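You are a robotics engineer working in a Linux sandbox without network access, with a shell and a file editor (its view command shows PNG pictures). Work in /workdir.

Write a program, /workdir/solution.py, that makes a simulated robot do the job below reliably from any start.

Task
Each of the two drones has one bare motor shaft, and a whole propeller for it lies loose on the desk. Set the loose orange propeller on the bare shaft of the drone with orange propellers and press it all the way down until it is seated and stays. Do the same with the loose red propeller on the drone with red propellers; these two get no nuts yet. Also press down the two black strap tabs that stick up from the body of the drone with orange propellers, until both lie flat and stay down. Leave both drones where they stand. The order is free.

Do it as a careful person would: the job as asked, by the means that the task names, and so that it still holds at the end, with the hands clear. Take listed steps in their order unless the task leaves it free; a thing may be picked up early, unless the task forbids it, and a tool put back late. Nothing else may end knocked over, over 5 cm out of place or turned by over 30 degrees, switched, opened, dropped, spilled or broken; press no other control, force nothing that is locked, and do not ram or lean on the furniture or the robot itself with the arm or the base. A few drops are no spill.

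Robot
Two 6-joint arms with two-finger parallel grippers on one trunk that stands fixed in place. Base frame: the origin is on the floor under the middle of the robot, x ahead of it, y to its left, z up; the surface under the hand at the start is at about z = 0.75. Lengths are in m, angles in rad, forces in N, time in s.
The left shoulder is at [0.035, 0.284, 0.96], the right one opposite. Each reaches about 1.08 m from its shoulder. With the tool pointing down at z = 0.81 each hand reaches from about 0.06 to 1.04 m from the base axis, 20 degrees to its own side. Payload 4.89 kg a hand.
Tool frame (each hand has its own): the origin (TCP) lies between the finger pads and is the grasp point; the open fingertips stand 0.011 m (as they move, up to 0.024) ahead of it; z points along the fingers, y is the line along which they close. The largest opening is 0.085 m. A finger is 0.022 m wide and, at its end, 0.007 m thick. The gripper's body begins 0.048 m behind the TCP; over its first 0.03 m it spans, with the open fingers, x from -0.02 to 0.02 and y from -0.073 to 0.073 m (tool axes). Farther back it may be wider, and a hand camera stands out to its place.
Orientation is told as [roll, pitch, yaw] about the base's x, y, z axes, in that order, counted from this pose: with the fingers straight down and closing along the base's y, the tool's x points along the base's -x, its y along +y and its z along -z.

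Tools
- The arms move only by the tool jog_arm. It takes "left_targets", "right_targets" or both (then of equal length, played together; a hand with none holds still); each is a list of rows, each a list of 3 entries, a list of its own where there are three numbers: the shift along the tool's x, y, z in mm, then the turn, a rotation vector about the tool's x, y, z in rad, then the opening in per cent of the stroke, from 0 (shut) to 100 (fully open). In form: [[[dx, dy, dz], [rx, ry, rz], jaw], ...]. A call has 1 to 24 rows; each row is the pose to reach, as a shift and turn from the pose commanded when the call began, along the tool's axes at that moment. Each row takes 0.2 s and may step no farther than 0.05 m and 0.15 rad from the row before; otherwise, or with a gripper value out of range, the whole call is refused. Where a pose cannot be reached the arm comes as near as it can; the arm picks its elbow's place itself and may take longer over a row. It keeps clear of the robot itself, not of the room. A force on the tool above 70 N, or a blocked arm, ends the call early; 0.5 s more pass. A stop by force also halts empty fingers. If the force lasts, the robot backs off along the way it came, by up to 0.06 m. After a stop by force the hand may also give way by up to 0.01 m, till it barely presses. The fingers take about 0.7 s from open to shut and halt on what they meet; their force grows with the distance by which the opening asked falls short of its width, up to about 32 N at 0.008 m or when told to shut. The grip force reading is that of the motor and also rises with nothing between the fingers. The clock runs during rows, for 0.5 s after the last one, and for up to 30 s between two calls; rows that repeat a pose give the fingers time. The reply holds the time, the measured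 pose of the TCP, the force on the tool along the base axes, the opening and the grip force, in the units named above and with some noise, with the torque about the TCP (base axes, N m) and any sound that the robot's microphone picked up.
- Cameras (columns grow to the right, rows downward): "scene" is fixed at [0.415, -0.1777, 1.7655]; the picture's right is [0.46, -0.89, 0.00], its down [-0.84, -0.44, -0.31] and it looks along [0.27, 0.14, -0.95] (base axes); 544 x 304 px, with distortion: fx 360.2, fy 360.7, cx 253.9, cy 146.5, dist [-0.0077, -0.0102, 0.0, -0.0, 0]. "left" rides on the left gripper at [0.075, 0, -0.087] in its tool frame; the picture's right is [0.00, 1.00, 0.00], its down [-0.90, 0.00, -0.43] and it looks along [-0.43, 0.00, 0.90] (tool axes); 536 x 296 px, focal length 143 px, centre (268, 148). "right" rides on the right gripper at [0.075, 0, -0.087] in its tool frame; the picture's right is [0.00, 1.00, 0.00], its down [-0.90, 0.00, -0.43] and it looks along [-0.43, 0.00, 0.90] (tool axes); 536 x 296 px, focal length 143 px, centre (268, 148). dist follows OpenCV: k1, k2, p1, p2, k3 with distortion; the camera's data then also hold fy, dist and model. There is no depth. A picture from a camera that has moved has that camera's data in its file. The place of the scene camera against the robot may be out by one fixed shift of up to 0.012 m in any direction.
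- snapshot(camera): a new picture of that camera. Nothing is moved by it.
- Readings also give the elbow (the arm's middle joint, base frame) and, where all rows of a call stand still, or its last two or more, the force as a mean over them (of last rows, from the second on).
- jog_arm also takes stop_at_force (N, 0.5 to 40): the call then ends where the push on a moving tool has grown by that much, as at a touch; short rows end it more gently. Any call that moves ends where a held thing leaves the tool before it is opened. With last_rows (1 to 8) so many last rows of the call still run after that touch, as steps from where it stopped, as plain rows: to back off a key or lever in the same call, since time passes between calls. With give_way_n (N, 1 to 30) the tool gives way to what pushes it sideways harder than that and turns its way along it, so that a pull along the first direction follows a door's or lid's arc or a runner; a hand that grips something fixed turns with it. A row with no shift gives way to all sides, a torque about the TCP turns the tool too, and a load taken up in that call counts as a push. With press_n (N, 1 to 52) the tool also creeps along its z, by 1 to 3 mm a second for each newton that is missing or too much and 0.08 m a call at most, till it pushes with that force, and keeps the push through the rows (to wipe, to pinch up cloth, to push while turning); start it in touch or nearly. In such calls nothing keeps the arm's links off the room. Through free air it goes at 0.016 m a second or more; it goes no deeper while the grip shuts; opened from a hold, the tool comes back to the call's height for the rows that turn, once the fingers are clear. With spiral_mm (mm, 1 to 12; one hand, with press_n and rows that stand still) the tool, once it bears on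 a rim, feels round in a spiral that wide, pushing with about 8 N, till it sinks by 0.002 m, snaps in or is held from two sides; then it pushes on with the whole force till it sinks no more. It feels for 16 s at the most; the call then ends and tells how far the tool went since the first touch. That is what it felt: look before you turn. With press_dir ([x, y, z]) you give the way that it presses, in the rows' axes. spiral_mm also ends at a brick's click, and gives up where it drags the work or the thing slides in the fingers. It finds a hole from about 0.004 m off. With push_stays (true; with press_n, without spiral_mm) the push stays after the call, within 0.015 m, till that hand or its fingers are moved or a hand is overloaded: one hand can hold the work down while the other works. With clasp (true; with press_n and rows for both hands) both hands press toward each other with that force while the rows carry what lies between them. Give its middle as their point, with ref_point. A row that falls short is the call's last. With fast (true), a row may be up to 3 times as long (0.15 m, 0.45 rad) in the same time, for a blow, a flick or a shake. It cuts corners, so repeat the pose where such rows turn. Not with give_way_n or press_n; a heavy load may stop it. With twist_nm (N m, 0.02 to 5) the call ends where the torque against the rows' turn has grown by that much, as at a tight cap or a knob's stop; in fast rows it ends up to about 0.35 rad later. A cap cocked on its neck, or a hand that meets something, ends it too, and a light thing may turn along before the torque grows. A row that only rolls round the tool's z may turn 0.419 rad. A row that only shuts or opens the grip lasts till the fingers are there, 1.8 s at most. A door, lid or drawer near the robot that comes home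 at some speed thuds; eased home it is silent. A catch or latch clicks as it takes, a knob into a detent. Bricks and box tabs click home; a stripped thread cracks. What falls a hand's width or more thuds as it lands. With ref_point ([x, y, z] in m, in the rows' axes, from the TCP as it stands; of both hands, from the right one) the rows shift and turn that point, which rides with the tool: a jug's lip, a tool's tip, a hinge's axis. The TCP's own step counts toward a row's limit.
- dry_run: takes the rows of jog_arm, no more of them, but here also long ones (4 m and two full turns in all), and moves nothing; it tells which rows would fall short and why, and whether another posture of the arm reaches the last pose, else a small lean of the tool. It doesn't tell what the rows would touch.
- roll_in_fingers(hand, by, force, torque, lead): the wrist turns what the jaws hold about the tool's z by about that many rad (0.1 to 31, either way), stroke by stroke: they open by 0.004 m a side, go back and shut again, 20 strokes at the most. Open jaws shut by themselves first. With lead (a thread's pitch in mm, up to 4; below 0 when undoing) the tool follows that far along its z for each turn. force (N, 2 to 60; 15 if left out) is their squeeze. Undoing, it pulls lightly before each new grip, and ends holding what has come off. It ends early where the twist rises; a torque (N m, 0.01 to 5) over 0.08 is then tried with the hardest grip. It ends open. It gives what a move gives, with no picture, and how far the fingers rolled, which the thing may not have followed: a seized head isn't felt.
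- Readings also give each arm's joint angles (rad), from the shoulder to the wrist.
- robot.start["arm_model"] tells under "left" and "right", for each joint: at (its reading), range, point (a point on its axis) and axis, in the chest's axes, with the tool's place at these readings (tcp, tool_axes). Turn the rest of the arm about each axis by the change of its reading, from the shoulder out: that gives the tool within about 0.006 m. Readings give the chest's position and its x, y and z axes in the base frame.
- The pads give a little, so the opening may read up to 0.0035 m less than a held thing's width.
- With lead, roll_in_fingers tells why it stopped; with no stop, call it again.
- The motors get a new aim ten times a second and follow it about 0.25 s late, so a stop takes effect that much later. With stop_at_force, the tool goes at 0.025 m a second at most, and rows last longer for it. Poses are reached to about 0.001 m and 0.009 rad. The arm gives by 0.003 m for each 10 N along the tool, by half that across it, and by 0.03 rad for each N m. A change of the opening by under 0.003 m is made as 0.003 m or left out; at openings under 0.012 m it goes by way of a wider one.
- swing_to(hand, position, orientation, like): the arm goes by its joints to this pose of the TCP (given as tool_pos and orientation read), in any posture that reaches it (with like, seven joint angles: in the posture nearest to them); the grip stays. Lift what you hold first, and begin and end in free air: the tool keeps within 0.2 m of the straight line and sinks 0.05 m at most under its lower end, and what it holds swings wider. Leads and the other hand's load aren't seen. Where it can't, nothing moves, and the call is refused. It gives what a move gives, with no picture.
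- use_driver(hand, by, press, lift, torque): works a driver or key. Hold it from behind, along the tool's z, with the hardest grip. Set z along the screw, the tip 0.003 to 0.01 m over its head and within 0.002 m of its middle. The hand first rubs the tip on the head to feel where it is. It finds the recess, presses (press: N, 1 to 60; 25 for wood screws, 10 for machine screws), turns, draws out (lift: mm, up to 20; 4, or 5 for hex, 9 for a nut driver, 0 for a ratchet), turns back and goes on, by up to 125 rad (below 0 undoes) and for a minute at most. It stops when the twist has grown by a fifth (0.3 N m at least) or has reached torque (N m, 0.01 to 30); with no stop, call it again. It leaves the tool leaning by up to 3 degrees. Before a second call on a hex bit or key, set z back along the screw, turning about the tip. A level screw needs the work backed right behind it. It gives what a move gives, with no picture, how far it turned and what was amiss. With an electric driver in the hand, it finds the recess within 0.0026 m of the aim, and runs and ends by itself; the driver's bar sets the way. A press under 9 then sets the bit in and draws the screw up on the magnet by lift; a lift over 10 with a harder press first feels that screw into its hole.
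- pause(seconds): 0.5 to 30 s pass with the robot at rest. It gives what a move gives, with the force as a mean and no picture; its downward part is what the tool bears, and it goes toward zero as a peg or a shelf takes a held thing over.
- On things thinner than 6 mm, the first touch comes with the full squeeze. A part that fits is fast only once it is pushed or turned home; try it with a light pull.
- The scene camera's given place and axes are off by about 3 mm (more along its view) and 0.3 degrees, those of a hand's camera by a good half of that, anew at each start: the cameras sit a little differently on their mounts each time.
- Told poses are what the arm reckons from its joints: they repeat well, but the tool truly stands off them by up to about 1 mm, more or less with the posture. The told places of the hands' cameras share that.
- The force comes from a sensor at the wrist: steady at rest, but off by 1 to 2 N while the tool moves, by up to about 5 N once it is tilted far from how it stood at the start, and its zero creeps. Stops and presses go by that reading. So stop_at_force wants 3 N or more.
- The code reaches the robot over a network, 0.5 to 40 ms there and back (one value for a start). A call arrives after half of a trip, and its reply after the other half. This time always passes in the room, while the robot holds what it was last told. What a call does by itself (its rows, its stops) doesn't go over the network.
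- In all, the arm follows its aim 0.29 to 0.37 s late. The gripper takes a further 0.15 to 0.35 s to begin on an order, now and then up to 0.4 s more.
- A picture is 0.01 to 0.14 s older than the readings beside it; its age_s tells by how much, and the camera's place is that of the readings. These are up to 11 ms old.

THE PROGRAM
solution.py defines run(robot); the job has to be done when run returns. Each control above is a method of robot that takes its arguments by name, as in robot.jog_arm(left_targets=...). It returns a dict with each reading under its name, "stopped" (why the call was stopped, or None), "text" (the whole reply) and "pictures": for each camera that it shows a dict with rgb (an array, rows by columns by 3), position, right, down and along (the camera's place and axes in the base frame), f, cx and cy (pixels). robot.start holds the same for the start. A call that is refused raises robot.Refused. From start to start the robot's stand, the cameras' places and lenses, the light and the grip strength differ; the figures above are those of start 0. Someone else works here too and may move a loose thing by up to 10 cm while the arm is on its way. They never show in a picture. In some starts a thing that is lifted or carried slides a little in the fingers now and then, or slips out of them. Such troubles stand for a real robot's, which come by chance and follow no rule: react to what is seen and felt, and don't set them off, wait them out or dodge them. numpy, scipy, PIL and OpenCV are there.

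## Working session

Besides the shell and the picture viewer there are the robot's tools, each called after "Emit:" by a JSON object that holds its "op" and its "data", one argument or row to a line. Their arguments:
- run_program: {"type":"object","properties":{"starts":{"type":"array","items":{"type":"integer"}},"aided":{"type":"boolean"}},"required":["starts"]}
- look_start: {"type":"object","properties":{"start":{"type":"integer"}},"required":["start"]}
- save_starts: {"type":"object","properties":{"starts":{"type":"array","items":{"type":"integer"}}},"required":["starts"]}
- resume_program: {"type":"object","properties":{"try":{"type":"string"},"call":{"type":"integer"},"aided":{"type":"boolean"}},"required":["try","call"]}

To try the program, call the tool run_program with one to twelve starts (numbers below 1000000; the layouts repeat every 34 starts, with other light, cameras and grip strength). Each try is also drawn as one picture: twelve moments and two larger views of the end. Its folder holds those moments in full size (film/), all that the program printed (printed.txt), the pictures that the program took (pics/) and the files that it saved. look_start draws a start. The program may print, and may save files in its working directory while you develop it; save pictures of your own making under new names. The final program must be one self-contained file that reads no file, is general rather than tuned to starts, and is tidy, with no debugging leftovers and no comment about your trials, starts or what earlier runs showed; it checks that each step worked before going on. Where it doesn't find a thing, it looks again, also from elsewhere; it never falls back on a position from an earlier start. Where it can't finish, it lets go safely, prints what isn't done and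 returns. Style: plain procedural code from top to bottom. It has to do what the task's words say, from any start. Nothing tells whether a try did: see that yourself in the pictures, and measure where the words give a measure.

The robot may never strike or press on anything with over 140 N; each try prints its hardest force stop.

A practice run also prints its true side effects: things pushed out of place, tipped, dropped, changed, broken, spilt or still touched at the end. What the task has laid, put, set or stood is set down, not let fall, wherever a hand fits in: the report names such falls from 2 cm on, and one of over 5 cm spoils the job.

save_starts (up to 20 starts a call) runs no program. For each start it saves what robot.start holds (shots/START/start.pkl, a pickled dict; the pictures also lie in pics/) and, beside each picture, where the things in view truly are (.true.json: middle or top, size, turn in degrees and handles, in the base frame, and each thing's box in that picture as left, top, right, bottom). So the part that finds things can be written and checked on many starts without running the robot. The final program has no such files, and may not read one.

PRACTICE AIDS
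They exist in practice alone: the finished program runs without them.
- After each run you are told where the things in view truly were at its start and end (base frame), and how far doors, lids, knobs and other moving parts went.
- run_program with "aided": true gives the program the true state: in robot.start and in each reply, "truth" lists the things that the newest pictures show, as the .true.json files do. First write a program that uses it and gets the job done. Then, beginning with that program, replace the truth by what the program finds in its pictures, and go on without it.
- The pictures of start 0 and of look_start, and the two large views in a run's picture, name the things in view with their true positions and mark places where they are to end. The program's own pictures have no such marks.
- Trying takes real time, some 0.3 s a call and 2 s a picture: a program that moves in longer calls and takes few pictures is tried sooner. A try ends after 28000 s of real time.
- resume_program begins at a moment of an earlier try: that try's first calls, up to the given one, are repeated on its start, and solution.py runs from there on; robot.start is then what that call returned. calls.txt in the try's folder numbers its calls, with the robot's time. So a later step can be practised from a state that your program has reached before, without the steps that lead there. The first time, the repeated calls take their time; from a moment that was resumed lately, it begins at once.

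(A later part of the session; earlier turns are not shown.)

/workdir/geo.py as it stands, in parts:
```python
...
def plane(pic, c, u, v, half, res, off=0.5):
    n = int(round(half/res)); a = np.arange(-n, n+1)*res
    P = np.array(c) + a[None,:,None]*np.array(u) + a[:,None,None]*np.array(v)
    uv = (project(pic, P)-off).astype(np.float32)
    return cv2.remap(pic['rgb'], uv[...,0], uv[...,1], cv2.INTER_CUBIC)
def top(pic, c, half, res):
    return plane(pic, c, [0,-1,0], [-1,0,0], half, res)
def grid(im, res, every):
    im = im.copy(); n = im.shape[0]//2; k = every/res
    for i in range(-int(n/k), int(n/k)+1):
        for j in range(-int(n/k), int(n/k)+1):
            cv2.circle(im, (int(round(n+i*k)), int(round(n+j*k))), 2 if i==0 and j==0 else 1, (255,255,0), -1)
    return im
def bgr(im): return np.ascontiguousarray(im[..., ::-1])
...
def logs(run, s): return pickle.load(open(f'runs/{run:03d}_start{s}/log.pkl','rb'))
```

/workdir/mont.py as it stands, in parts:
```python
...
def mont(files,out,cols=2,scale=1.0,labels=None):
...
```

```bash
cd /workdir; ls; cat base.py; cat vis.py
```

```text
base.py
crop.py
e1.py
e10.py
e11.py
e12.py
e13.py
e14.py
e15.py
e16.py
e2.py
e3.py
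e4.py
e5.py
e6.py
e7.py
e8.py
e9.py
geo.py
mont.py
pics
runs
shots
solution.py
start0
t1.py
t2.py
t3.py
truth.py
view
vis.py
import numpy as np, cv2, pickle
from scipy.spatial.transform import Rotation as Rot
DOWN = np.diag([-1.0, 1.0, -1.0])
S = {}
LOG = []
def axes(yaw=0.0, pitch=0.0, roll=0.0):
    return Rot.from_euler('xyz', [roll, pitch, yaw]).as_matrix() @ DOWN
def pose(h):
    r = S['r']
    return np.array(r[h + '_tool_pos']), Rot.from_euler('xyz', r[h + '_orientation']).as_matrix() @ DOWN
def begin(robot):
    S['robot'] = robot; S['r'] = robot.start
    S['jaw'] = {h: min(100.0, robot.start[h + '_grip_width'] / 0.00085) for h in ('left', 'right')}
def note(r, tag=''):
    if 'left_tool_pos' in r: S['r'] = r
    return r
def show(h, tag=''):
    r = S['r']
    print(tag, 't', r['clock'], r[h+'_tool_pos'], r[h+'_orientation'], 'F', r[h+'_force'], 'T', r[h+'_ft_torque'], 'w', r[h+'_grip_width'], r[h+'_grip_force'], r['stopped'], [l for l in r['text'].split('\n') if not l.startswith(('left_','right_','chest','clock'))])
def move(h, p=None, R=None, jaw=None, step=0.04, hold=1, **kw):
    p0, R0 = pose(h)
    p = p0 if p is None else np.array(p, float); R = R0 if R is None else R
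    if jaw is not None: S['jaw'][h] = jaw
    d = R0.T @ (p - p0); w = Rot.from_matrix(R0.T @ R).as_rotvec()
    n = max(1, int(np.ceil(max(np.linalg.norm(d) / step, np.linalg.norm(w) / 0.14))))
    if n + hold > 24:
        k = 20 / n
        move(h, p0 + k * (p - p0), R0 @ Rot.from_rotvec(k * w).as_matrix(), step=step, hold=0, **kw)
        if S['r']['stopped']: return S['r']
        return move(h, p, R, step=step, hold=hold, **kw)
    rows = [[(d * 1000 * min(i, n) / n).tolist(), (w * min(i, n) / n).tolist(), float(S['jaw'][h])] for i in range(1, n + hold + 1)]
    return note(S['robot'].jog_arm(**{h + '_targets': rows}, **kw))
def snap(cam, tag=''):
    r = S['robot'].snapshot(camera=cam)
    note(r)
    pic = r['pictures'][cam]
    LOG.append(dict(tag=tag, cam=cam, pic=pic, truth=r.get('truth'), r={k: v for k, v in S['r'].items() if k not in ('pictures', 'truth')}))
    return pic
def save():
    pickle.dump(LOG, open('log.pkl', 'wb'))
def tr(name):
    for t in LOG[-1]['truth'] or []:
        if t['name'] == name: return t
def show(h, tag=''):
    r = S['r']
    ex=[l[:150] for l in r['text'].split('\n') if not l.startswith(('left','right','chest','clock'))]
    print(tag, 't', r['clock'], r[h+'_tool_pos'], r[h+'_orientation'], 'F', r[h+'_force'], 'T', r[h+'_ft_torque'], 'w', r[h+'_grip_width'], r[h+'_grip_force'], ex)
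def tn(name, key='now'):
    for t in S['r'].get('truth') or []:
        if t['name'] == name: return t.get(key)
import numpy as np, cv2
from scipy import ndimage, optimize
UP = np.array([0.0, 0.0, 1.0])

def project(pic, points):
    d = np.asarray(points, float) - pic['position']
    z = np.maximum(d @ pic['along'], 1e-6)
    x, y = d @ pic['right'] / z, d @ pic['down'] / z
    return pic['cx'] - 0.5 + pic['f'] * x, pic['cy'] - 0.5 + pic.get('fy', pic['f']) * y

def sample(pic, image, points, order=1):
    col, row = project(pic, points)
    return ndimage.map_coordinates(image, [row, col], order=order, mode='nearest', prefilter=False)

def circle(angles):
    return np.stack([np.cos(angles), np.sin(angles), np.zeros_like(angles)], -1)

def climb(score, start, reach, step):
    """The place on the level plane through start, within reach, where score is highest."""
    best = np.array(start, float)
    while step > 2e-5:
        a = np.arange(-round(reach / step), round(reach / step) + 1) * step
        tries = best + np.stack([*np.meshgrid(a, a), np.zeros((len(a), len(a)))], -1).reshape(-1, 3)
        values = score(tries)
        best = tries[np.argmax(values)]
        reach, step = step, step / 3
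    return best, float(values.max())

def ring_centre(pic, images, guess, radius, reach):
    rings = np.linspace(0.1, 1, 12)[:, None, None] * radius * circle(np.arange(32) * np.pi / 16)
    weight = np.sqrt(np.linspace(0.1, 1, 12)); weight/=weight.sum()
    def score(centres):
        between = within = 0
        for image in images:
            v = sample(pic, image, centres[:, None, None] + rings, 3)
            m = v.mean(2)
            between = between + (m - (m @ weight)[:, None]) ** 2 @ weight
            within = within + v.var(2) @ weight
        return between / (between + within + 4.0)
    return climb(score, guess, reach, 0.0006)

def channels(pic):
    return [c.astype(np.float32) for c in np.moveaxis(pic['rgb'], 2, 0)]

def redness(pic):
    r, g, b = channels(pic)
    return r - g

def shaft_tip(pic, guess):
    r,g,b = channels(pic)
    c, s1 = ring_centre(pic, [r,g,b], guess, 0.014, 0.006)
    c2, s2 = ring_centre(pic, [(r+g+b)/3], c, 0.0042, 0.0018)
    return c2, s2, c, s1

def hub_hole(pic, guess):
    return ring_centre(pic, [redness(pic)], guess, 0.0048, 0.004)

def hub_outline(pic, guess, R, reach=0.005, rad=0.0066, hh=0.0035):
    """hub seen obliquely; guess = middle of the hub; R tool axes"""
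    red = redness(pic)
    a = np.radians(np.r_[np.arange(-40, 41, 5), np.arange(85, 146, 5), -np.arange(85, 146, 5)])
    out = np.cos(a)[:, None] * R[:, 0] + np.sin(a)[:, None] * R[:, 1]
    rim = out * rad + np.sign(np.cos(a))[:, None] * R[:, 2] * hh
    def score(c):
        d = sample(pic, red, c[:, None] + rim - out * 0.0007, 3) - sample(pic, red, c[:, None] + rim + out * 0.0007, 3)
        return d.mean(1)
    return climb(score, guess, reach, 0.0005)
```

```bash
cd /workdir; cat geo.py mont.py; cat e13.py; cat t3.py
```

```text
import numpy as np, cv2, pickle
def project(pic, P):
    d = np.asarray(P, float) - pic['position']
    z = d @ pic['along']; x = d @ pic['right'] / z; y = d @ pic['down'] / z
    if 'dist' in pic:
        k1, k2, p1, p2, k3 = pic['dist']; r2 = x*x + y*y
        k = 1 + r2*(k1 + r2*(k2 + r2*k3)); x, y = x*k, y*k
    return np.stack([pic['cx'] + pic['f']*x, pic['cy'] + pic.get('fy', pic['f'])*y], -1)
def plane(pic, c, u, v, half, res, off=0.5):
    n = int(round(half/res)); a = np.arange(-n, n+1)*res
    P = np.array(c) + a[None,:,None]*np.array(u) + a[:,None,None]*np.array(v)
    uv = (project(pic, P)-off).astype(np.float32)
    return cv2.remap(pic['rgb'], uv[...,0], uv[...,1], cv2.INTER_CUBIC)
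def top(pic, c, half, res):
    return plane(pic, c, [0,-1,0], [-1,0,0], half, res)
def grid(im, res, every):
    im = im.copy(); n = im.shape[0]//2; k = every/res
    for i in range(-int(n/k), int(n/k)+1):
        for j in range(-int(n/k), int(n/k)+1):
            cv2.circle(im, (int(round(n+i*k)), int(round(n+j*k))), 2 if i==0 and j==0 else 1, (255,255,0), -1)
    return im
def bgr(im): return np.ascontiguousarray(im[..., ::-1])
def log(run):
    import glob
    return pickle.load(open(glob.glob(f'runs/{run:03d}_*/log.pkl')[0], 'rb'))
def logs(run, s): return pickle.load(open(f'runs/{run:03d}_start{s}/log.pkl','rb'))
import cv2,sys,numpy as np
def mont(files,out,cols=2,scale=1.0,labels=None):
    ims=[]
    for i,f in enumerate(files):
        im=cv2.imread(f) if isinstance(f,str) else f
        im=cv2.resize(im,None,fx=scale,fy=scale,interpolation=cv2.INTER_CUBIC)
        if labels is not None: cv2.putText(im,str(labels[i]),(5,18),0,0.6,(0,255,255),2)
        ims.append(im)
    h=max(i.shape[0] for i in ims);w=max(i.shape[1] for i in ims)
    rows=(len(ims)+cols-1)//cols
    M=np.zeros((rows*h,cols*w,3),np.uint8)
    for i,im in enumerate(ims):
        M[i//cols*h:i//cols*h+im.shape[0],i%cols*w:i%cols*w+im.shape[1]]=im
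    cv2.imwrite(out,M)
if __name__=='__main__':
    mont(sys.argv[4:],sys.argv[1],int(sys.argv[2]),float(sys.argv[3]),labels=[f.split('/')[-1] for f in sys.argv[4:]])
Z=np.array([0,0,1.]); CAM=np.array([0.075,0,-0.087])
np.set_printoptions(precision=2,suppress=True)
def shift(h,d,**kw):
    p,R=pose(h); return move(h,p+d,R,**kw)
def nudge(h,d,turn=0,step=0.02,hold=0,jaw=None,**kw):
    if jaw is not None: S['jaw'][h]=jaw
    d=np.array(d,float); n=max(1,int(np.ceil(np.linalg.norm(d)/step)),int(np.ceil(abs(turn)/0.14)))
    return note(S['robot'].jog_arm(**{h+'_targets':[[(d*1000*min(i,n)/n).tolist(),[0,0,turn*min(i,n)/n],float(S['jaw'][h])] for i in range(1,n+hold+1)]},**kw))
def centre_over(h,target,held,R0):
    sh=np.array([0.035,0.284 if h=='left' else -0.284,0]); errs=[]
    cam=R0@(held-[0.0113,0,0])
    for k in range(4):
        seen=[]
        for i in range(3):
            if i: nudge(h,[0,0,0.0011*(1 if k%2==0 else -1)])
            p,Q=pose(h); seen.append(p+Q@[0.0113,0,0.024]+cam*[1,1,0])
        e=(target-np.mean(seen,0))[:2]; errs.append(np.linalg.norm(e)*1000)
        if errs[-1]<0.12 or k==3: break
        rad=(p-sh)*[1,1,0]; rad/=np.linalg.norm(rad)
        a,b=np.linalg.solve(np.c_[rad[:2],Q[:2,1]],e)
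        nudge(h,Q.T@rad*a,b/0.0113)
    return -np.r_[e,0],np.array(errs)
def run(robot):
    begin(robot)
    T={t['name']:t for t in robot.start['truth']}
    o=np.array(T['amber drone nose port motor']['centre'])-[0.745,-0.255,0.776]
    out=[]
    for h,hub,yaw,m,yaw2 in (('left',np.array([0.7695,0.3295,0.750]),44,np.array([0.7653,0.1592,0.797]),30),('right',np.array([0.750,-0.431,0.753]),30,np.array([0.745,-0.255,0.798]),-35)):
        hub=hub+o; m=m+o; R=axes(np.radians(yaw))
        move(h,hub-R@CAM+Z*0.20,R,jaw=28); move(h,hub-R@CAM+Z*0.135,R,hold=2); pic=snap(h,'prop top'); hole,s=hub_hole(pic,hub+Z*0.0035)
        if s<0.7: print('no prop'); continue
        p=hole-R[:,0]*0.018; p[2]=hub[2]
        move(h,p+Z*0.036,R)
        move(h,p+Z*0.020,R,step=0.003,stop_at_force=4); nudge(h,[0,0,-0.001],hold=1); pic=snap(h,'down')
        p,Q=pose(h); c,s=hub_outline(pic,p+Q@[.018,0,.0195],Q); bias=Q.T@(c-hole); bias[2]=0
        nudge(h,[0.011,0,0],step=0.002,jaw=20,hold=1); nudge(h,[0,0,0],jaw=0,hold=4); pic=snap(h,'shut1')
        p,Q=pose(h); c,s=hub_outline(pic,p+Q@[.0115,0,.0195],Q); held1=Q.T@(c-p)-bias; hole=p+Q@held1
        nudge(h,[0,0,0],jaw=20,hold=3); snap(h,'open1'); nudge(h,[-0.003,0,0],step=0.002); nudge(h,[0,0,-0.024]); nudge(h,[-0.0607,0,0],hold=1)
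        pic=snap(h,'prop top2'); hole,s=hub_hole(pic,hole); nudge(h,[0.0607,0,0]); nudge(h,[0,0,0.024],step=0.01,hold=1); pic=snap(h,'down2')
        p,Q=pose(h); c,s=hub_outline(pic,p+Q@[.0145,0,.0195],Q); bias2=Q.T@(c-hole); bias2[2]=0
        nudge(h,[0.003,0,0],step=0.001); nudge(h,[0,0,0],jaw=0,hold=4); pic=snap(h,'shut2'); p0,Q=pose(h); R0=R
        c,s=hub_outline(pic,p0+Q@[.0115,0,.0195],Q); held2=Q.T@(c-p0)-bias2; held=Q.T@(hole-p0)
        nudge(h,[0,0,-0.012],step=0.01,hold=1); snap(h,'held')
        print(h,'held',held1[:2]*1000,held2[:2]*1000,held[:2]*1000,S['r'][h+'_grip_width']); held[2]=0.024
        shift(h,Z*0.05,step=0.01); R=axes(np.radians(yaw2))
        offs=[(0,0)]+[(r*np.cos(a),r*np.sin(a)) for r,a0 in((0.5,0),(0.9,30)) for a in np.radians(a0+np.array([0,180,60,240,120,300]))]+[(0,0)]
        txt=''
        for off in offs:
            q=m-R@CAM; q[2]=0.841; move(h,q,R,step=0.02,hold=1); pic=snap(h,'shaft'); m,s2,c1,s1=shaft_tip(pic,m); Rv=pose(h)[1]
            aim=m+R@[off[0]/1000,off[1]/1000,0]
            move(h,aim-R@held+Z*0.014,R,step=0.02); move(h,aim-R@held+Z*0.0052,R)
            e,errs=centre_over(h,aim,held,Rv); a=R.T@(aim+e-m)*1000
            p,Q=pose(h); nudge(h,[0,0,p[2]-0.024-m[2]+0.0075],step=0.0012,stop_at_force=3); miss=bool(S['r']['stopped']); p,Q=pose(h)
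            txt+=' (%.1f,%.1f)%s'%(a[0],a[1],'-' if miss else 'IN')
            out.append(dict(h=h,a=a,miss=miss,m=m,errs=errs,z=p[2],held=held,held1=held1,held2=held2,i=len(LOG)-1))
            nudge(h,[0,0,p[2]-0.841],step=0.006)
        print(txt)
        move(h,p0+Z*0.06,R0,step=0.02); move(h,p0,R0,step=0.01); move(h,jaw=25,hold=4); move(h,p0+Z*0.2,R0)
    save(); pickle.dump(out,open('out.pkl','wb'))
from geo import logs; import vis; from vis import *
from scipy.spatial.transform import Rotation as Rot
DOWN=np.diag([-1.,1,-1]); np.set_printoptions(precision=2,suppress=True)
def pose(e):
    h=e['cam']; return np.array(e['r'][h+'_tool_pos']),Rot.from_euler('xyz',e['r'][h+'_orientation']).as_matrix()@DOWN
def warm(pic):
    r,g,b=channels(pic); return cv2.GaussianBlur(r-g,(0,0),0.7)
def moved(a,b,hub,R,guess,rad=0.045):
    g=np.arange(-rad,rad,0.0005); x,y=[v.ravel() for v in np.meshgrid(g,g)]
    keep=(np.hypot(x,y)<rad)&((x>0.003)|(np.hypot(x,y)<0.006))
    x,y=x[keep],y[keep]
    A,B=warm(a),warm(b)
    ref=sample(a,A,hub+np.outer(x,R[:,0])+np.outer(y,R[:,1]),3)
    def res(q):
        c,s=np.cos(q[2]/40),np.sin(q[2]/40)
        return sample(b,B,hub+np.outer(c*x-s*y+q[0]/1000,R[:,0])+np.outer(s*x+c*y+q[1]/1000,R[:,1]),3)-ref
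    best=min((optimize.least_squares(res,[guess[0]*1000,guess[1]*1000,t],loss='soft_l1',f_scale=6,diff_step=None,x_scale=1.0) for t in(-4,0,4)),key=lambda r:r.cost)
    return best.x,best.cost/len(x)
import glob
for s in (3,4,5):
    L=logs(16,s)
    for h,z in (('left',0.750),('right',0.753)):
        E={e['tag']:e for e in L if e['cam']==h}
        p,Q=pose(E['prop top']); g=E['prop top']['pic']['position'].copy(); g[2]=z+0.0035
        h1,_=hub_hole(E['prop top']['pic'],g); g=E['prop top2']['pic']['position'].copy(); g[2]=z+0.0035; h2,_=hub_hole(E['prop top2']['pic'],g)
        p,Q=pose(E['down']); top=Q.T@(h2-h1)*1000
        p1,Q1=pose(E['shut1']); gs=Q.T@(p1+Q1@[0.0113,0,0.02]-h1)
        c,_=hub_outline(E['down']['pic'],p+Q@[.018,0,.0195],Q); c[2]=h1[2]
        print(s,h,'top',top[:2], 'down->shut1',*moved(E['down']['pic'],E['shut1']['pic'],c,Q,top/1000),'down->open1',moved(E['down']['pic'],E['open1']['pic'],c,Q,top/1000)[0],'down->down2',moved(E['down']['pic'],E['down2']['pic'],c,Q,top/1000)[0],'down2->shut2',moved(E['down2']['pic'],E['shut2']['pic'],c+Q@top/1000,Q,[0,0])[0])
```

```bash
cd /workdir; cat e7.py; cat truth.py; ls shots/0 shots/0/pics; cat shots/0/pics/*scene*.true.json | head -c 6000
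```

```text
Z=np.array([0,0,1.]); CAM=np.array([0.075,0,-0.087]); K={}
def see(h,tag):
    snap(h,tag)
    for t in LOG[-1]['truth']: K[t['name']]=t
    LOG[-1]['known']=dict(K)
def over(h,c,zc,yaw=0,pitch=0):
    R=axes(yaw,pitch); move(h,np.array([c[0],c[1],zc])-R@CAM,R,hold=2)
def lift(h,z): 
    p,R=pose(h); move(h,[p[0],p[1],max(z,p[2])],R,step=0.02)
def park(h):
    lift(h,0.95); move(h,[0.58,0.45 if h=='left' else -0.45,1.03],axes(),jaw=100)
def hubof(name):
    t=K[name]; a=np.radians(t['yaw']+90); off,b=((0,0.015),-90) if 'amber' in name else ((0.0065,0.0085),-76)
    hub=np.array(t['centre'])+Rot.from_euler('z',a).apply([*off,0]); hub[2]=t['foot_top_z'][0]
    return hub,np.radians((b+t['yaw']+90+60)%120-60)
def heard(): return [l for l in S['r']['text'].split('\n') if l.startswith(('heard','stopped','the '))]
def fit(h,name,motor,drone):
    over(h,K[drone]['centre'],1.02,0,0.25); see(h,'drone '+drone)
    over(h,K[motor]['centre'],0.935); see(h,'motor top'); 
    m=np.array(K[motor]['centre']); move(h,[m[0]+0.025,m[1],0.845],axes(),hold=2); see(h,'motor oblique')
    lift(h,0.88)
    if name not in K: over(h,[m[0],m[1]+(0.17 if h=='left' else -0.17)],1.0); see(h,'search')
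    for attempt in range(3):
        for i in range(3):
            hub,yaw=hubof(name); over(h,hub,0.92,yaw,0.15); see(h,'prop top')
            if np.linalg.norm(hubof(name)[0]-hub)<0.003: break
            print('MOVED',hubof(name)[0]-hub)
        R=axes(yaw); p=hub-R[:,0]*0.017
        move(h,p+Z*0.05,R,jaw=28,hold=3); see(h,'pregrasp')
        if np.linalg.norm(hubof(name)[0]-hub)>0.003: print('MOVED late',hubof(name)[0]-hub); lift(h,0.85); continue
        move(h,p+Z*0.020,R,step=0.003,stop_at_force=4); zt=pose(h)[0][2]; p[2]=zt+0.001; move(h,p,R); see(h,'down')
        p=p+R[:,0]*0.010; move(h,p,R,step=0.002,jaw=20,hold=2); move(h,jaw=0,hold=5); w=S['r'][h+'_grip_width']
        move(h,p+Z*0.015,R,step=0.01); see(h,'held'); print(name,'touch',round(zt-hub[2],4),'w',w,K[name]['tilt'],heard())
        R=axes(0); m=np.array(K[motor]['centre']); m[2]=0
        if S['r'][h+'_grip_width']>0.008: move(h,p+Z*0.06,R,step=0.01); print(heard())
        if S['r'][h+'_grip_width']>0.008: move(h,m-R[:,0]*0.0102+Z*0.835,R,step=0.02); print(heard())
        see(h,'carried'); print(S['r'][h+'_grip_width'],K[name])
        if S['r'][h+'_grip_width']<0.008: print('LOST'); lift(h,0.88); move(h,jaw=100,hold=4); see(h,'lost'); continue
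        move(h,m-R[:,0]*0.0102+Z*0.825,R,step=0.005,hold=2); see(h,'near')
        move(h,hold=3,press_n=20,spiral_mm=4); print(pose(h)[0],heard()); see(h,'pressed')
        move(h,jaw=22,hold=4); lift(h,0.85); move(h,jaw=100); over(h,m,0.935); see(h,'seated top'); print(K[name]['foot_top_z'])
        move(h,[m[0]+0.025,m[1],0.845],axes(),hold=2); see(h,'seated oblique')
        break
    park(h)
def run(robot):
    begin(robot)
    for t in robot.start['truth']: K[t['name']]=t
    for h,y in (('left',0.25),('right',-0.25)):
        over(h,[0.76,y],1.10,0,0.25)
    for h in ('left','right'): see(h,'overview')
    park('left'); h='right'
    m=np.array(K['amber drone nose port motor']['centre']); C=m+[0.0803,0.079,0]; C[2]=0
    K.setdefault('amber-propeller drone',{'centre':C}); K.setdefault('red-propeller drone',{'centre':C+[-0.008,0.235,0]})
    a=np.radians(-9.3); u=np.array([np.cos(a),np.sin(a),0]); v=np.array([-np.sin(a),np.cos(a),0]); R=axes(a)
    over(h,C,1.02,0,0.25); see(h,'drone open')
    over(h,C+u*0.028,0.98,a,0.1); see(h,'tabs open')
    for name,uu,sg,vv,zz in (('amber drone nose strap tab',0.006,1,0.018,0.828),('amber drone tail strap tab',0.051,-1,0.028,0.828)):
        P=lambda vv,z: C+u*uu+v*sg*vv+Z*(z+0.024)
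        move(h,P(0.095,0.87),R,jaw=0); move(h,P(0.095,zz),R,step=0.02); move(h,P(vv,zz),R,step=0.008); x=heard()
        move(h,P(vv,0.805),R,step=0.003,stop_at_force=6); print(name,pose(h)[0][2],x,heard()[:1]); move(h,P(vv,0.87),R,step=0.02)
    move(h,jaw=100); over(h,C+u*0.028,0.98,a,0.1); see(h,'tabs shut')
    fit('right','amber nose port propeller','amber drone nose port motor','amber-propeller drone')
    fit('left','red nose starboard propeller','red drone nose starboard motor','red-propeller drone')
    save()
import json,glob,pickle,numpy as np
def truth(i):
    d={}
    for c in ('scene','left','right'):
        for t in json.load(open(f'shots/{i}/pics/000_{c}.true.json'))['things']:
            d.setdefault(t['name'],t)
    return d
def start(i): return pickle.load(open(f'shots/{i}/start.pkl','rb'))
shots/0:
pics
start.pkl

shots/0/pics:
000_left.json
000_left.png
000_left.true.json
000_right.json
000_right.png
000_right.true.json
000_scene.json
000_scene.png
000_scene.true.json
{"time_s": 0.0, "things": [{"name": "amber drone nose port motor", "centre": [0.745, -0.255, 0.776], "moves": "turns", "axis": [0.0, 0.0, 1.0], "pivot": [0.745, -0.255, 0.755], "now": -0.0, "shut_open": [0.0, 360.0], "box": [328, 163, 340, 173]}, {"name": "red drone nose starboard motor", "centre": [0.765, 0.159, 0.776], "moves": "turns", "axis": [0.0, 0.0, 1.0], "pivot": [0.765, 0.159, 0.755], "now": 0.0, "shut_open": [0.0, 360.0], "box": [205, 95, 215, 106]}, {"name": "amber drone nose strap tab", "centre": [0.839, -0.125, 0.808], "handles": [[0.841, -0.114, 0.845]], "moves": "turns", "axis": [-0.99, 0.16, 0.0], "pivot": [0.837, -0.142, 0.785], "now": 70.0, "shut_open": [0.0, 70.0], "box": [305, 107, 314, 126]}, {"name": "amber drone tail strap tab", "centre": [0.864, -0.251, 0.817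], "handles": [[0.864, -0.255, 0.849]], "moves": "turns", "axis": [0.99, -0.16, 0.0], "pivot": [0.866, -0.24, 0.79], "now": 70.0, "shut_open": [0.0, 70.0], "box": [346, 122, 359, 132]}, {"name": "amber nose port propeller", "centre": [0.75, -0.446, 0.757], "size": [0.097, 0.112, 0.008], "yaw": -90.0, "tilt": 0, "foot_top_z": [0.753, 0.761], "box": [373, 174, 412, 210]}, {"name": "drone video goggles", "centre": [0.793, -0.642, 0.801], "size": [0.16, 0.079, 0.102], "yaw": -20.0, "tilt": 0, "foot_top_z": [0.75, 0.852], "box": [443, 223, 469, 247]}, {"name": "red drone nose strap tab", "centre": [0.827, 0.097, 0.796], "handles": [[0.821, 0.065, 0.811]], "moves": "turns", "axis": [-0.99, 0.16, 0.0], "pivot": [0.83, 0.12, 0.776], "now": -0.0, "shut_open": [0.0, 70.0], "box": [230, 85, 247, 95]}, {"name": "red nose port propeller", "centre": [0.74, -0.031, 0.786], "size": [0.105, 0.111, 0.008], "yaw": -89.0, "tilt": 0, "foot_top_z": [0.782, 0.79], "box": [238, 113, 277, 146]}, {"name": "red drone nose battery strap", "centre": [0.822, 0.072, 0.79], "moves": "slides", "axis": [0.99, -0.16, 0.0], "now": -0.0, "shut_open": [-0.003, 0.003], "box": [230, 90, 257, 106]}, {"name": "red drone nose port motor", "centre": [0.736, -0.019, 0.775], "moves": "turns", "axis": [0.0, 0.0, 1.0], "pivot": [0.736, -0.019, 0.755], "now": 0.3, "shut_open": [0.0, 360.0], "box": [254, 130, 263, 140]}, {"name": "red nose starboard propeller", "centre": [0.763, 0.321, 0.754], "size": [0.107, 0.109, 0.008], "yaw": -90.0, "tilt": 0, "foot_top_z": [0.75, 0.758], "box": [152, 62, 184, 92]}, {"name": "red-propeller drone", "centre": [0.817, 0.059, 0.777], "size": [0.219, 0.175, 0.044], "yaw": -99.0, "tilt": 0, "foot_top_z": [0.755, 0.799], "box": [204, 67, 292, 143]}, {"name": "padded pouch", "centre": [0.92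, -0.427, 0.77], "corners": [[0.975, -0.462, 0.77], [0.964, -0.38, 0.764], [0.868, -0.387, 0.775], [0.876, -0.475, 0.765]], "top_z": 0.787, "box": [391, 122, 434, 166]}, {"name": "amber tail port propeller", "centre": [0.868, -0.271, 0.788], "size": [0.109, 0.107, 0.008], "yaw": -90.0, "tilt": 0, "foot_top_z": [0.784, 0.792], "box": [343, 117, 382, 152]}, {"name": "amber drone tail port motor", "centre": [0.877, -0.278, 0.776], "moves": "turns", "axis": [0.0, 0.0, 1.0], "pivot": [0.877, -0.278, 0.755], "now": -0.0, "shut_open": [0.0, 360.0], "box": [354, 127, 365, 137]}, {"name": "red drone tail battery strap", "centre": [0.861, 0.04, 0.792], "moves": "slides", "axis": [0.99, -0.16, 0.0], "now": -0.0, "shut_open": [-0.003, 0.003], "box": [249, 78, 270, 102]}]}
```

View /workdir/start0/pics/000_scene.png

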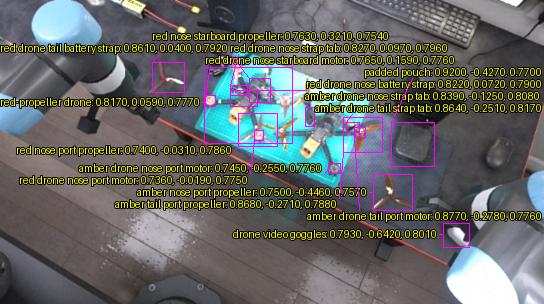

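```bash
cd /workdir; cat > v1.py <<'E'
from geo import *; from mont import mont
ims=[];lab=[]
for s in (1,2,3,4):
    L=logs(9,s)
    for e in L:
        if e['tag']=='overview': ims.append(bgr(e['pic']['rgb'])); lab.append(f"{s} {e['cam']}")
mont(ims,'view/a.png',2,1.3,lab)
print([ (e['tag'],e['cam']) for e in L])
E
python v1.py
```

```text
[('overview', 'left'), ('overview', 'right'), ('drone open', 'right'), ('tabs open', 'right'), ('tabs shut', 'right'), ('drone amber-propeller drone', 'right'), ('motor top', 'right'), ('motor oblique', 'right'), ('prop top', 'right'), ('pregrasp', 'right'), ('down', 'right'), ('held', 'right'), ('carried', 'right'), ('near', 'right'), ('pressed', 'right'), ('seated top', 'right'), ('seated oblique', 'right'), ('drone red-propeller drone', 'left'), ('motor top', 'left'), ('motor oblique', 'left'), ('prop top', 'left'), ('pregrasp', 'left'), ('down', 'left'), ('held', 'left'), ('carried', 'left'), ('near', 'left'), ('pressed', 'left'), ('seated top', 'left'), ('seated oblique', 'left')]
```

View /workdir/view/a.png

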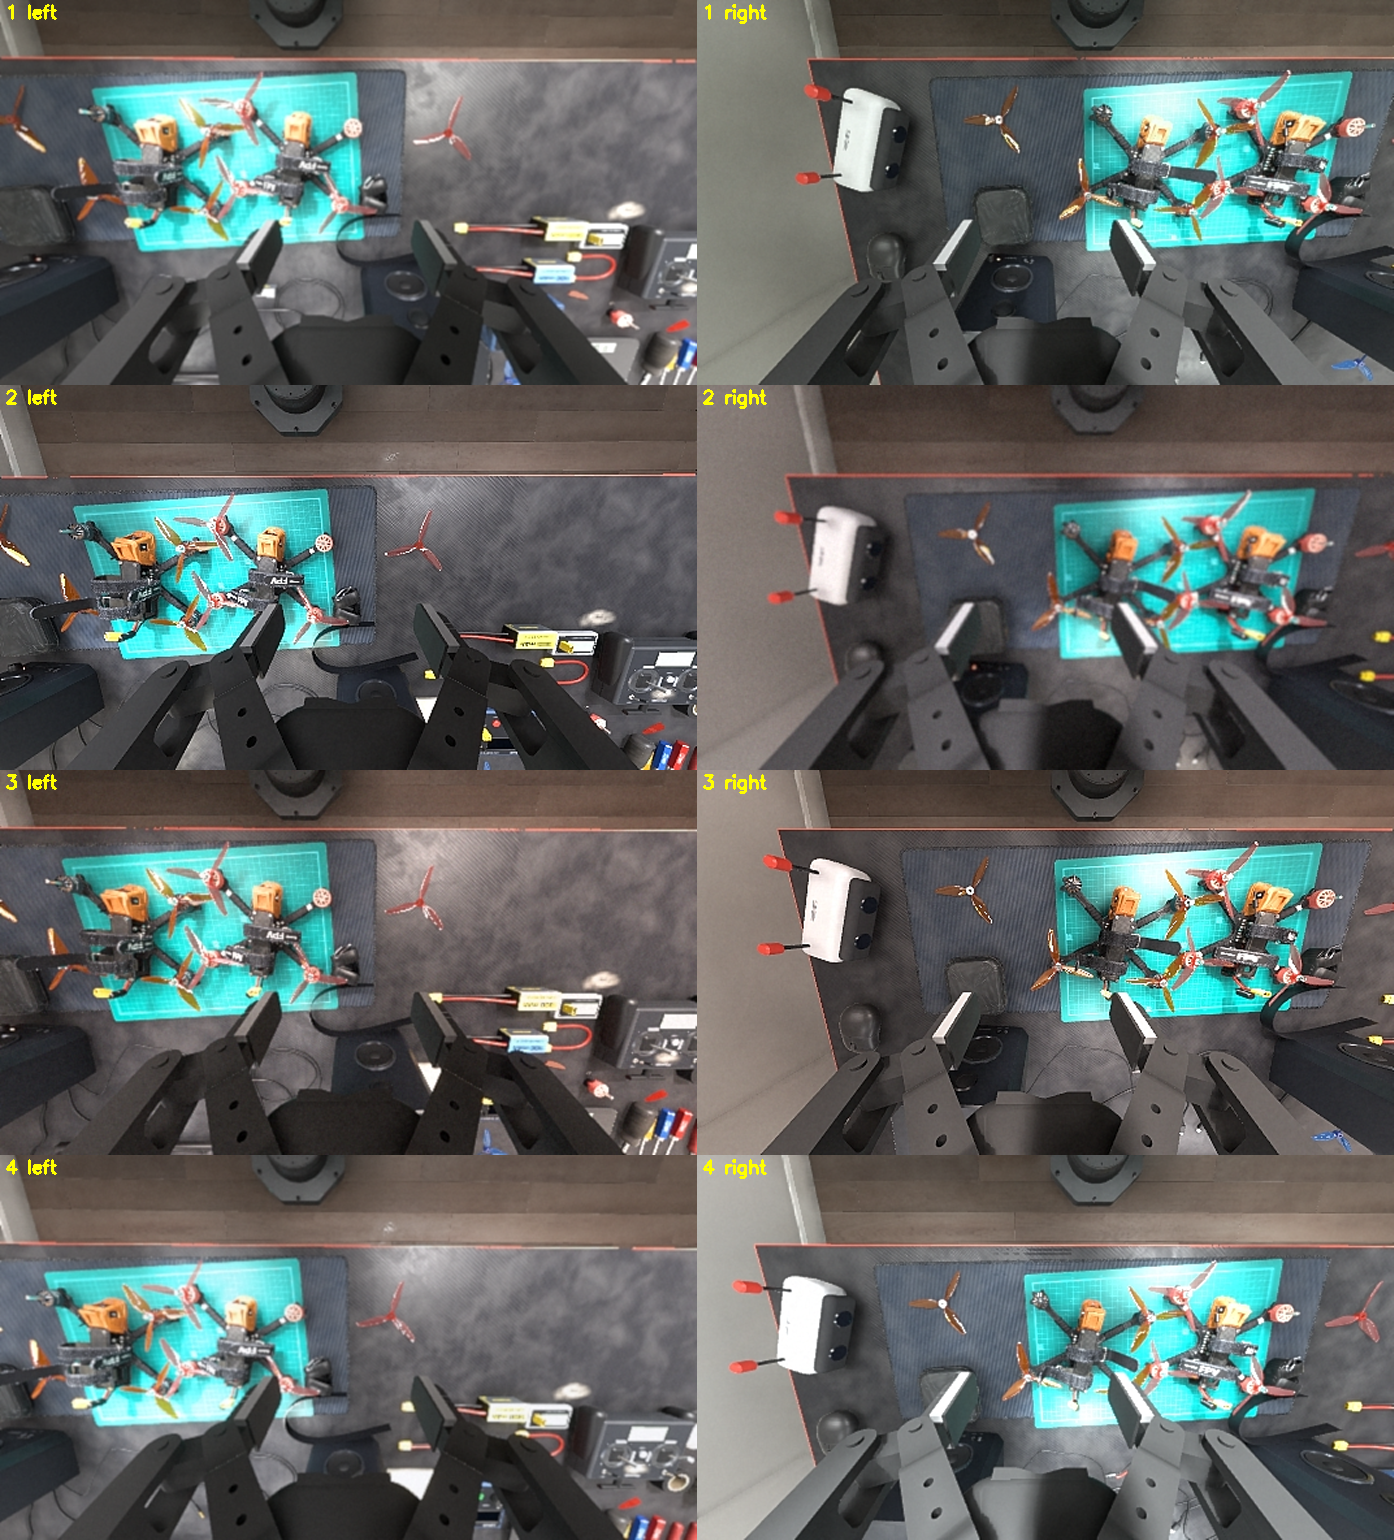

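```bash
cd /workdir; cat > v1.py <<'E'
from geo import *; from mont import mont
ims=[];lab=[]
for s in (1,2,5,6):
    L=logs(9,s)
    for e in L:
        if e['tag'] in ('drone open','tabs open','tabs shut','drone red-propeller drone'):
            c=np.array(e['known']['amber drone nose port motor']['centre'])+[0.0803,0.079,0.01]
            if 'red' in e['tag']: c=c+[-0.008,0.235,0]
            ims.append(bgr(top(e['pic'],c,0.16,0.0008))); lab.append(f"{s} {e['tag']}")
mont(ims,'view/a.png',4,1.0,lab)
E
python v1.py
```

```text
(no output)
```

View /workdir/view/a.png

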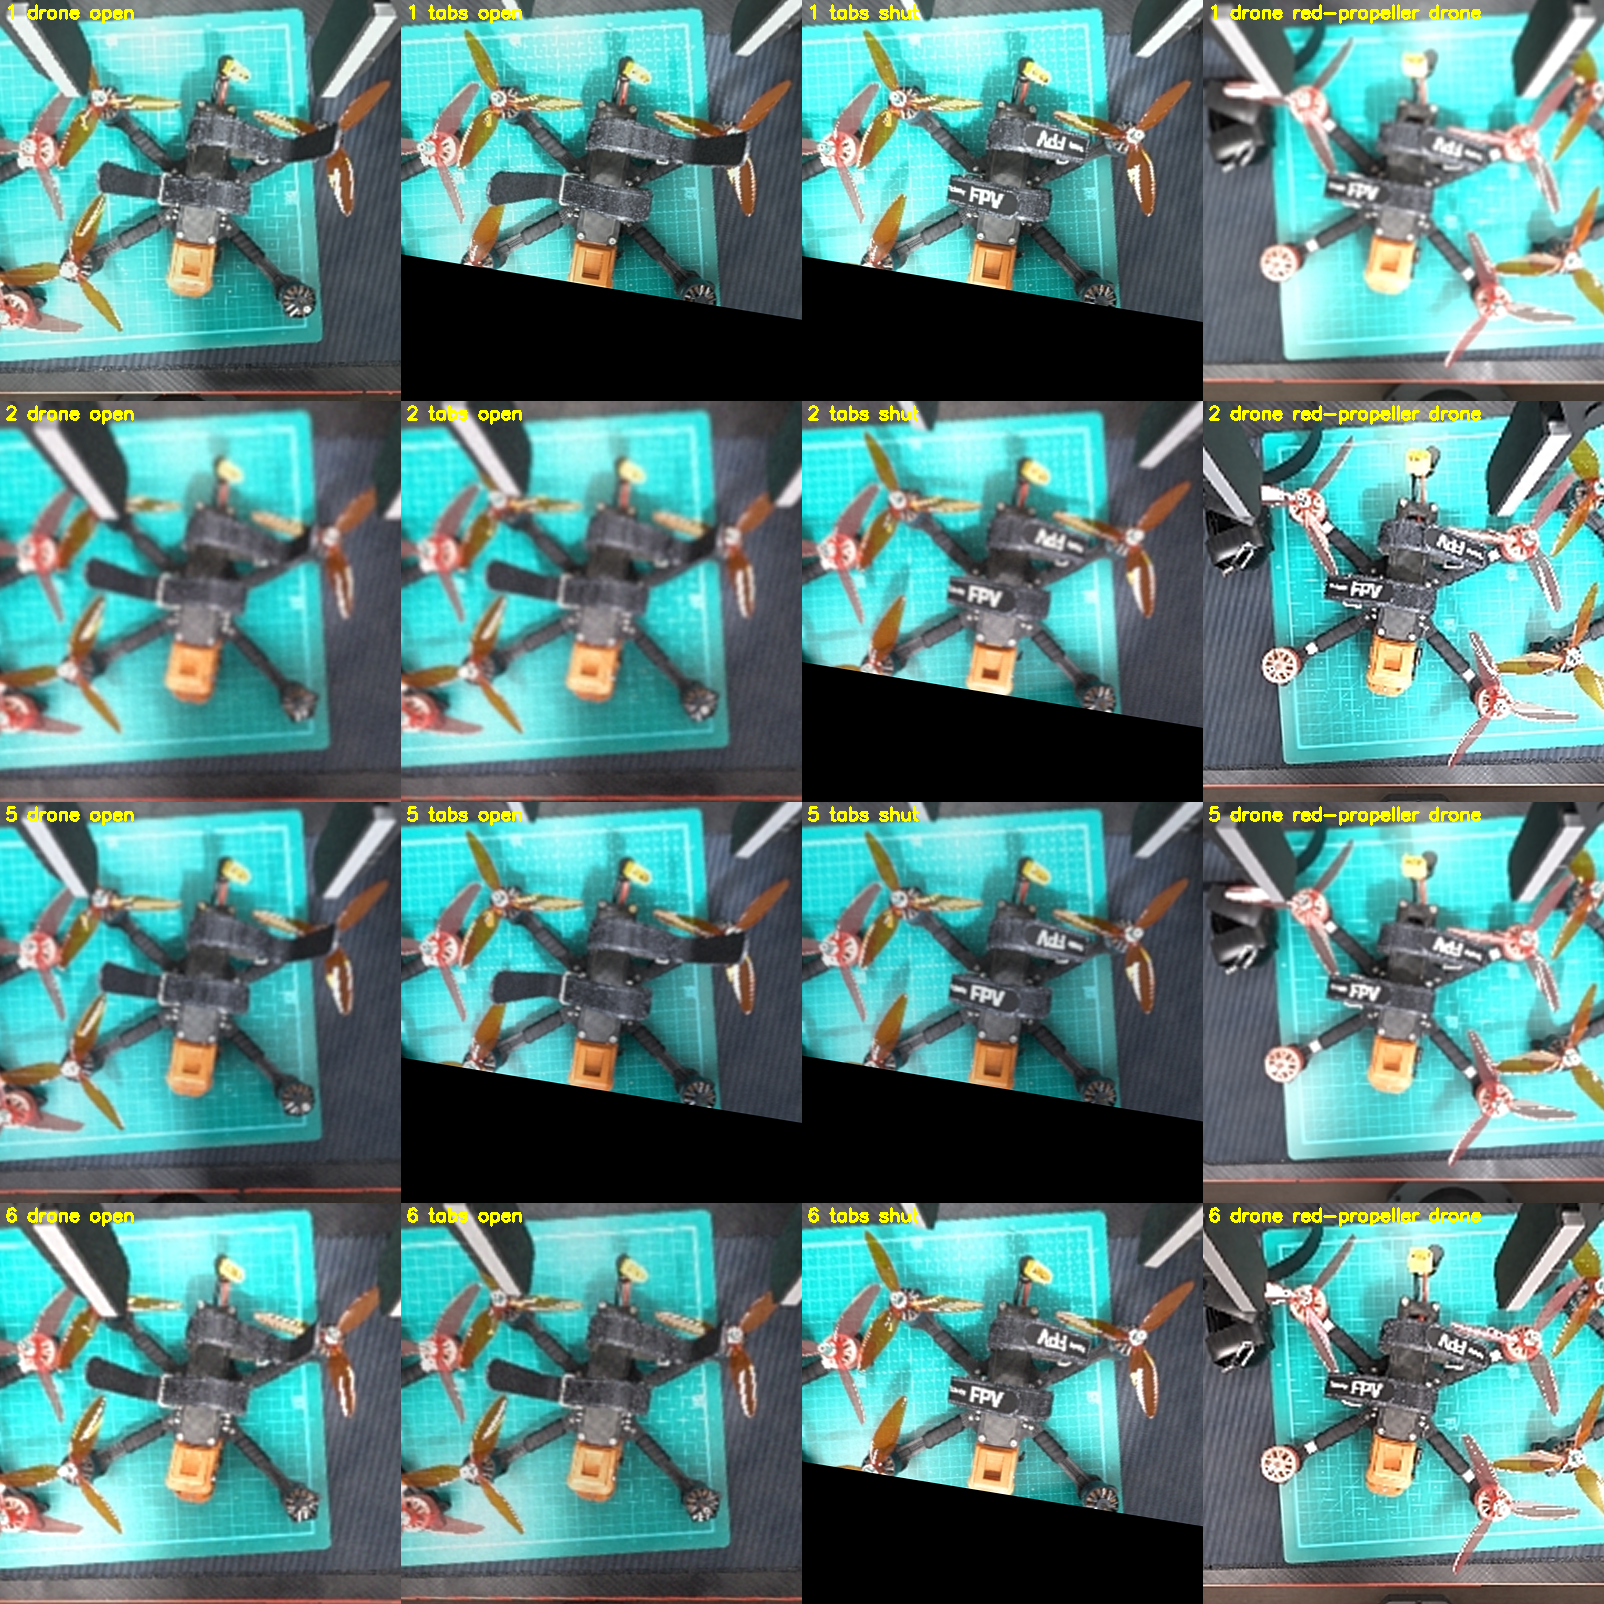

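```bash
cd /workdir; cat > v1.py <<'E'
from geo import *; from mont import mont
ims=[];lab=[]
for which,tag,off,ang,zs in (('amber','drone amber-propeller drone',[0.0803,0.079,0],-9.3,(0.762,0.80)),('red','drone red-propeller drone',[0.0715,0.314,0],-9.5,(0.762,0.80)),('amber','tabs shut',[0.0803,0.079,0],-9.3,(0.82,)),('amber','tabs open',[0.0803,0.079,0],-9.3,(0.84,))):
  for z in zs:
    acc=[]
    for s in range(1,9):
        L=logs(9,s); e=[e for e in L if e['tag']==tag][0]
        c=np.array(L[2]['known']['amber drone nose port motor']['centre'])+off; c[2]=z
        a=np.radians(ang); u=np.array([np.cos(a),np.sin(a),0]); v=np.array([-np.sin(a),np.cos(a),0])
        acc.append(plane(e['pic'],c,-v,-u,0.13,0.0005).astype(float))
    ims.append(bgr(grid(np.mean(acc,0).astype(np.uint8),0.0005,0.01))); lab.append(f'{tag[:11]} {z}')
mont(ims,'view/a.png',3,1.0,lab)
E
python v1.py
```

```text
(no output)
```

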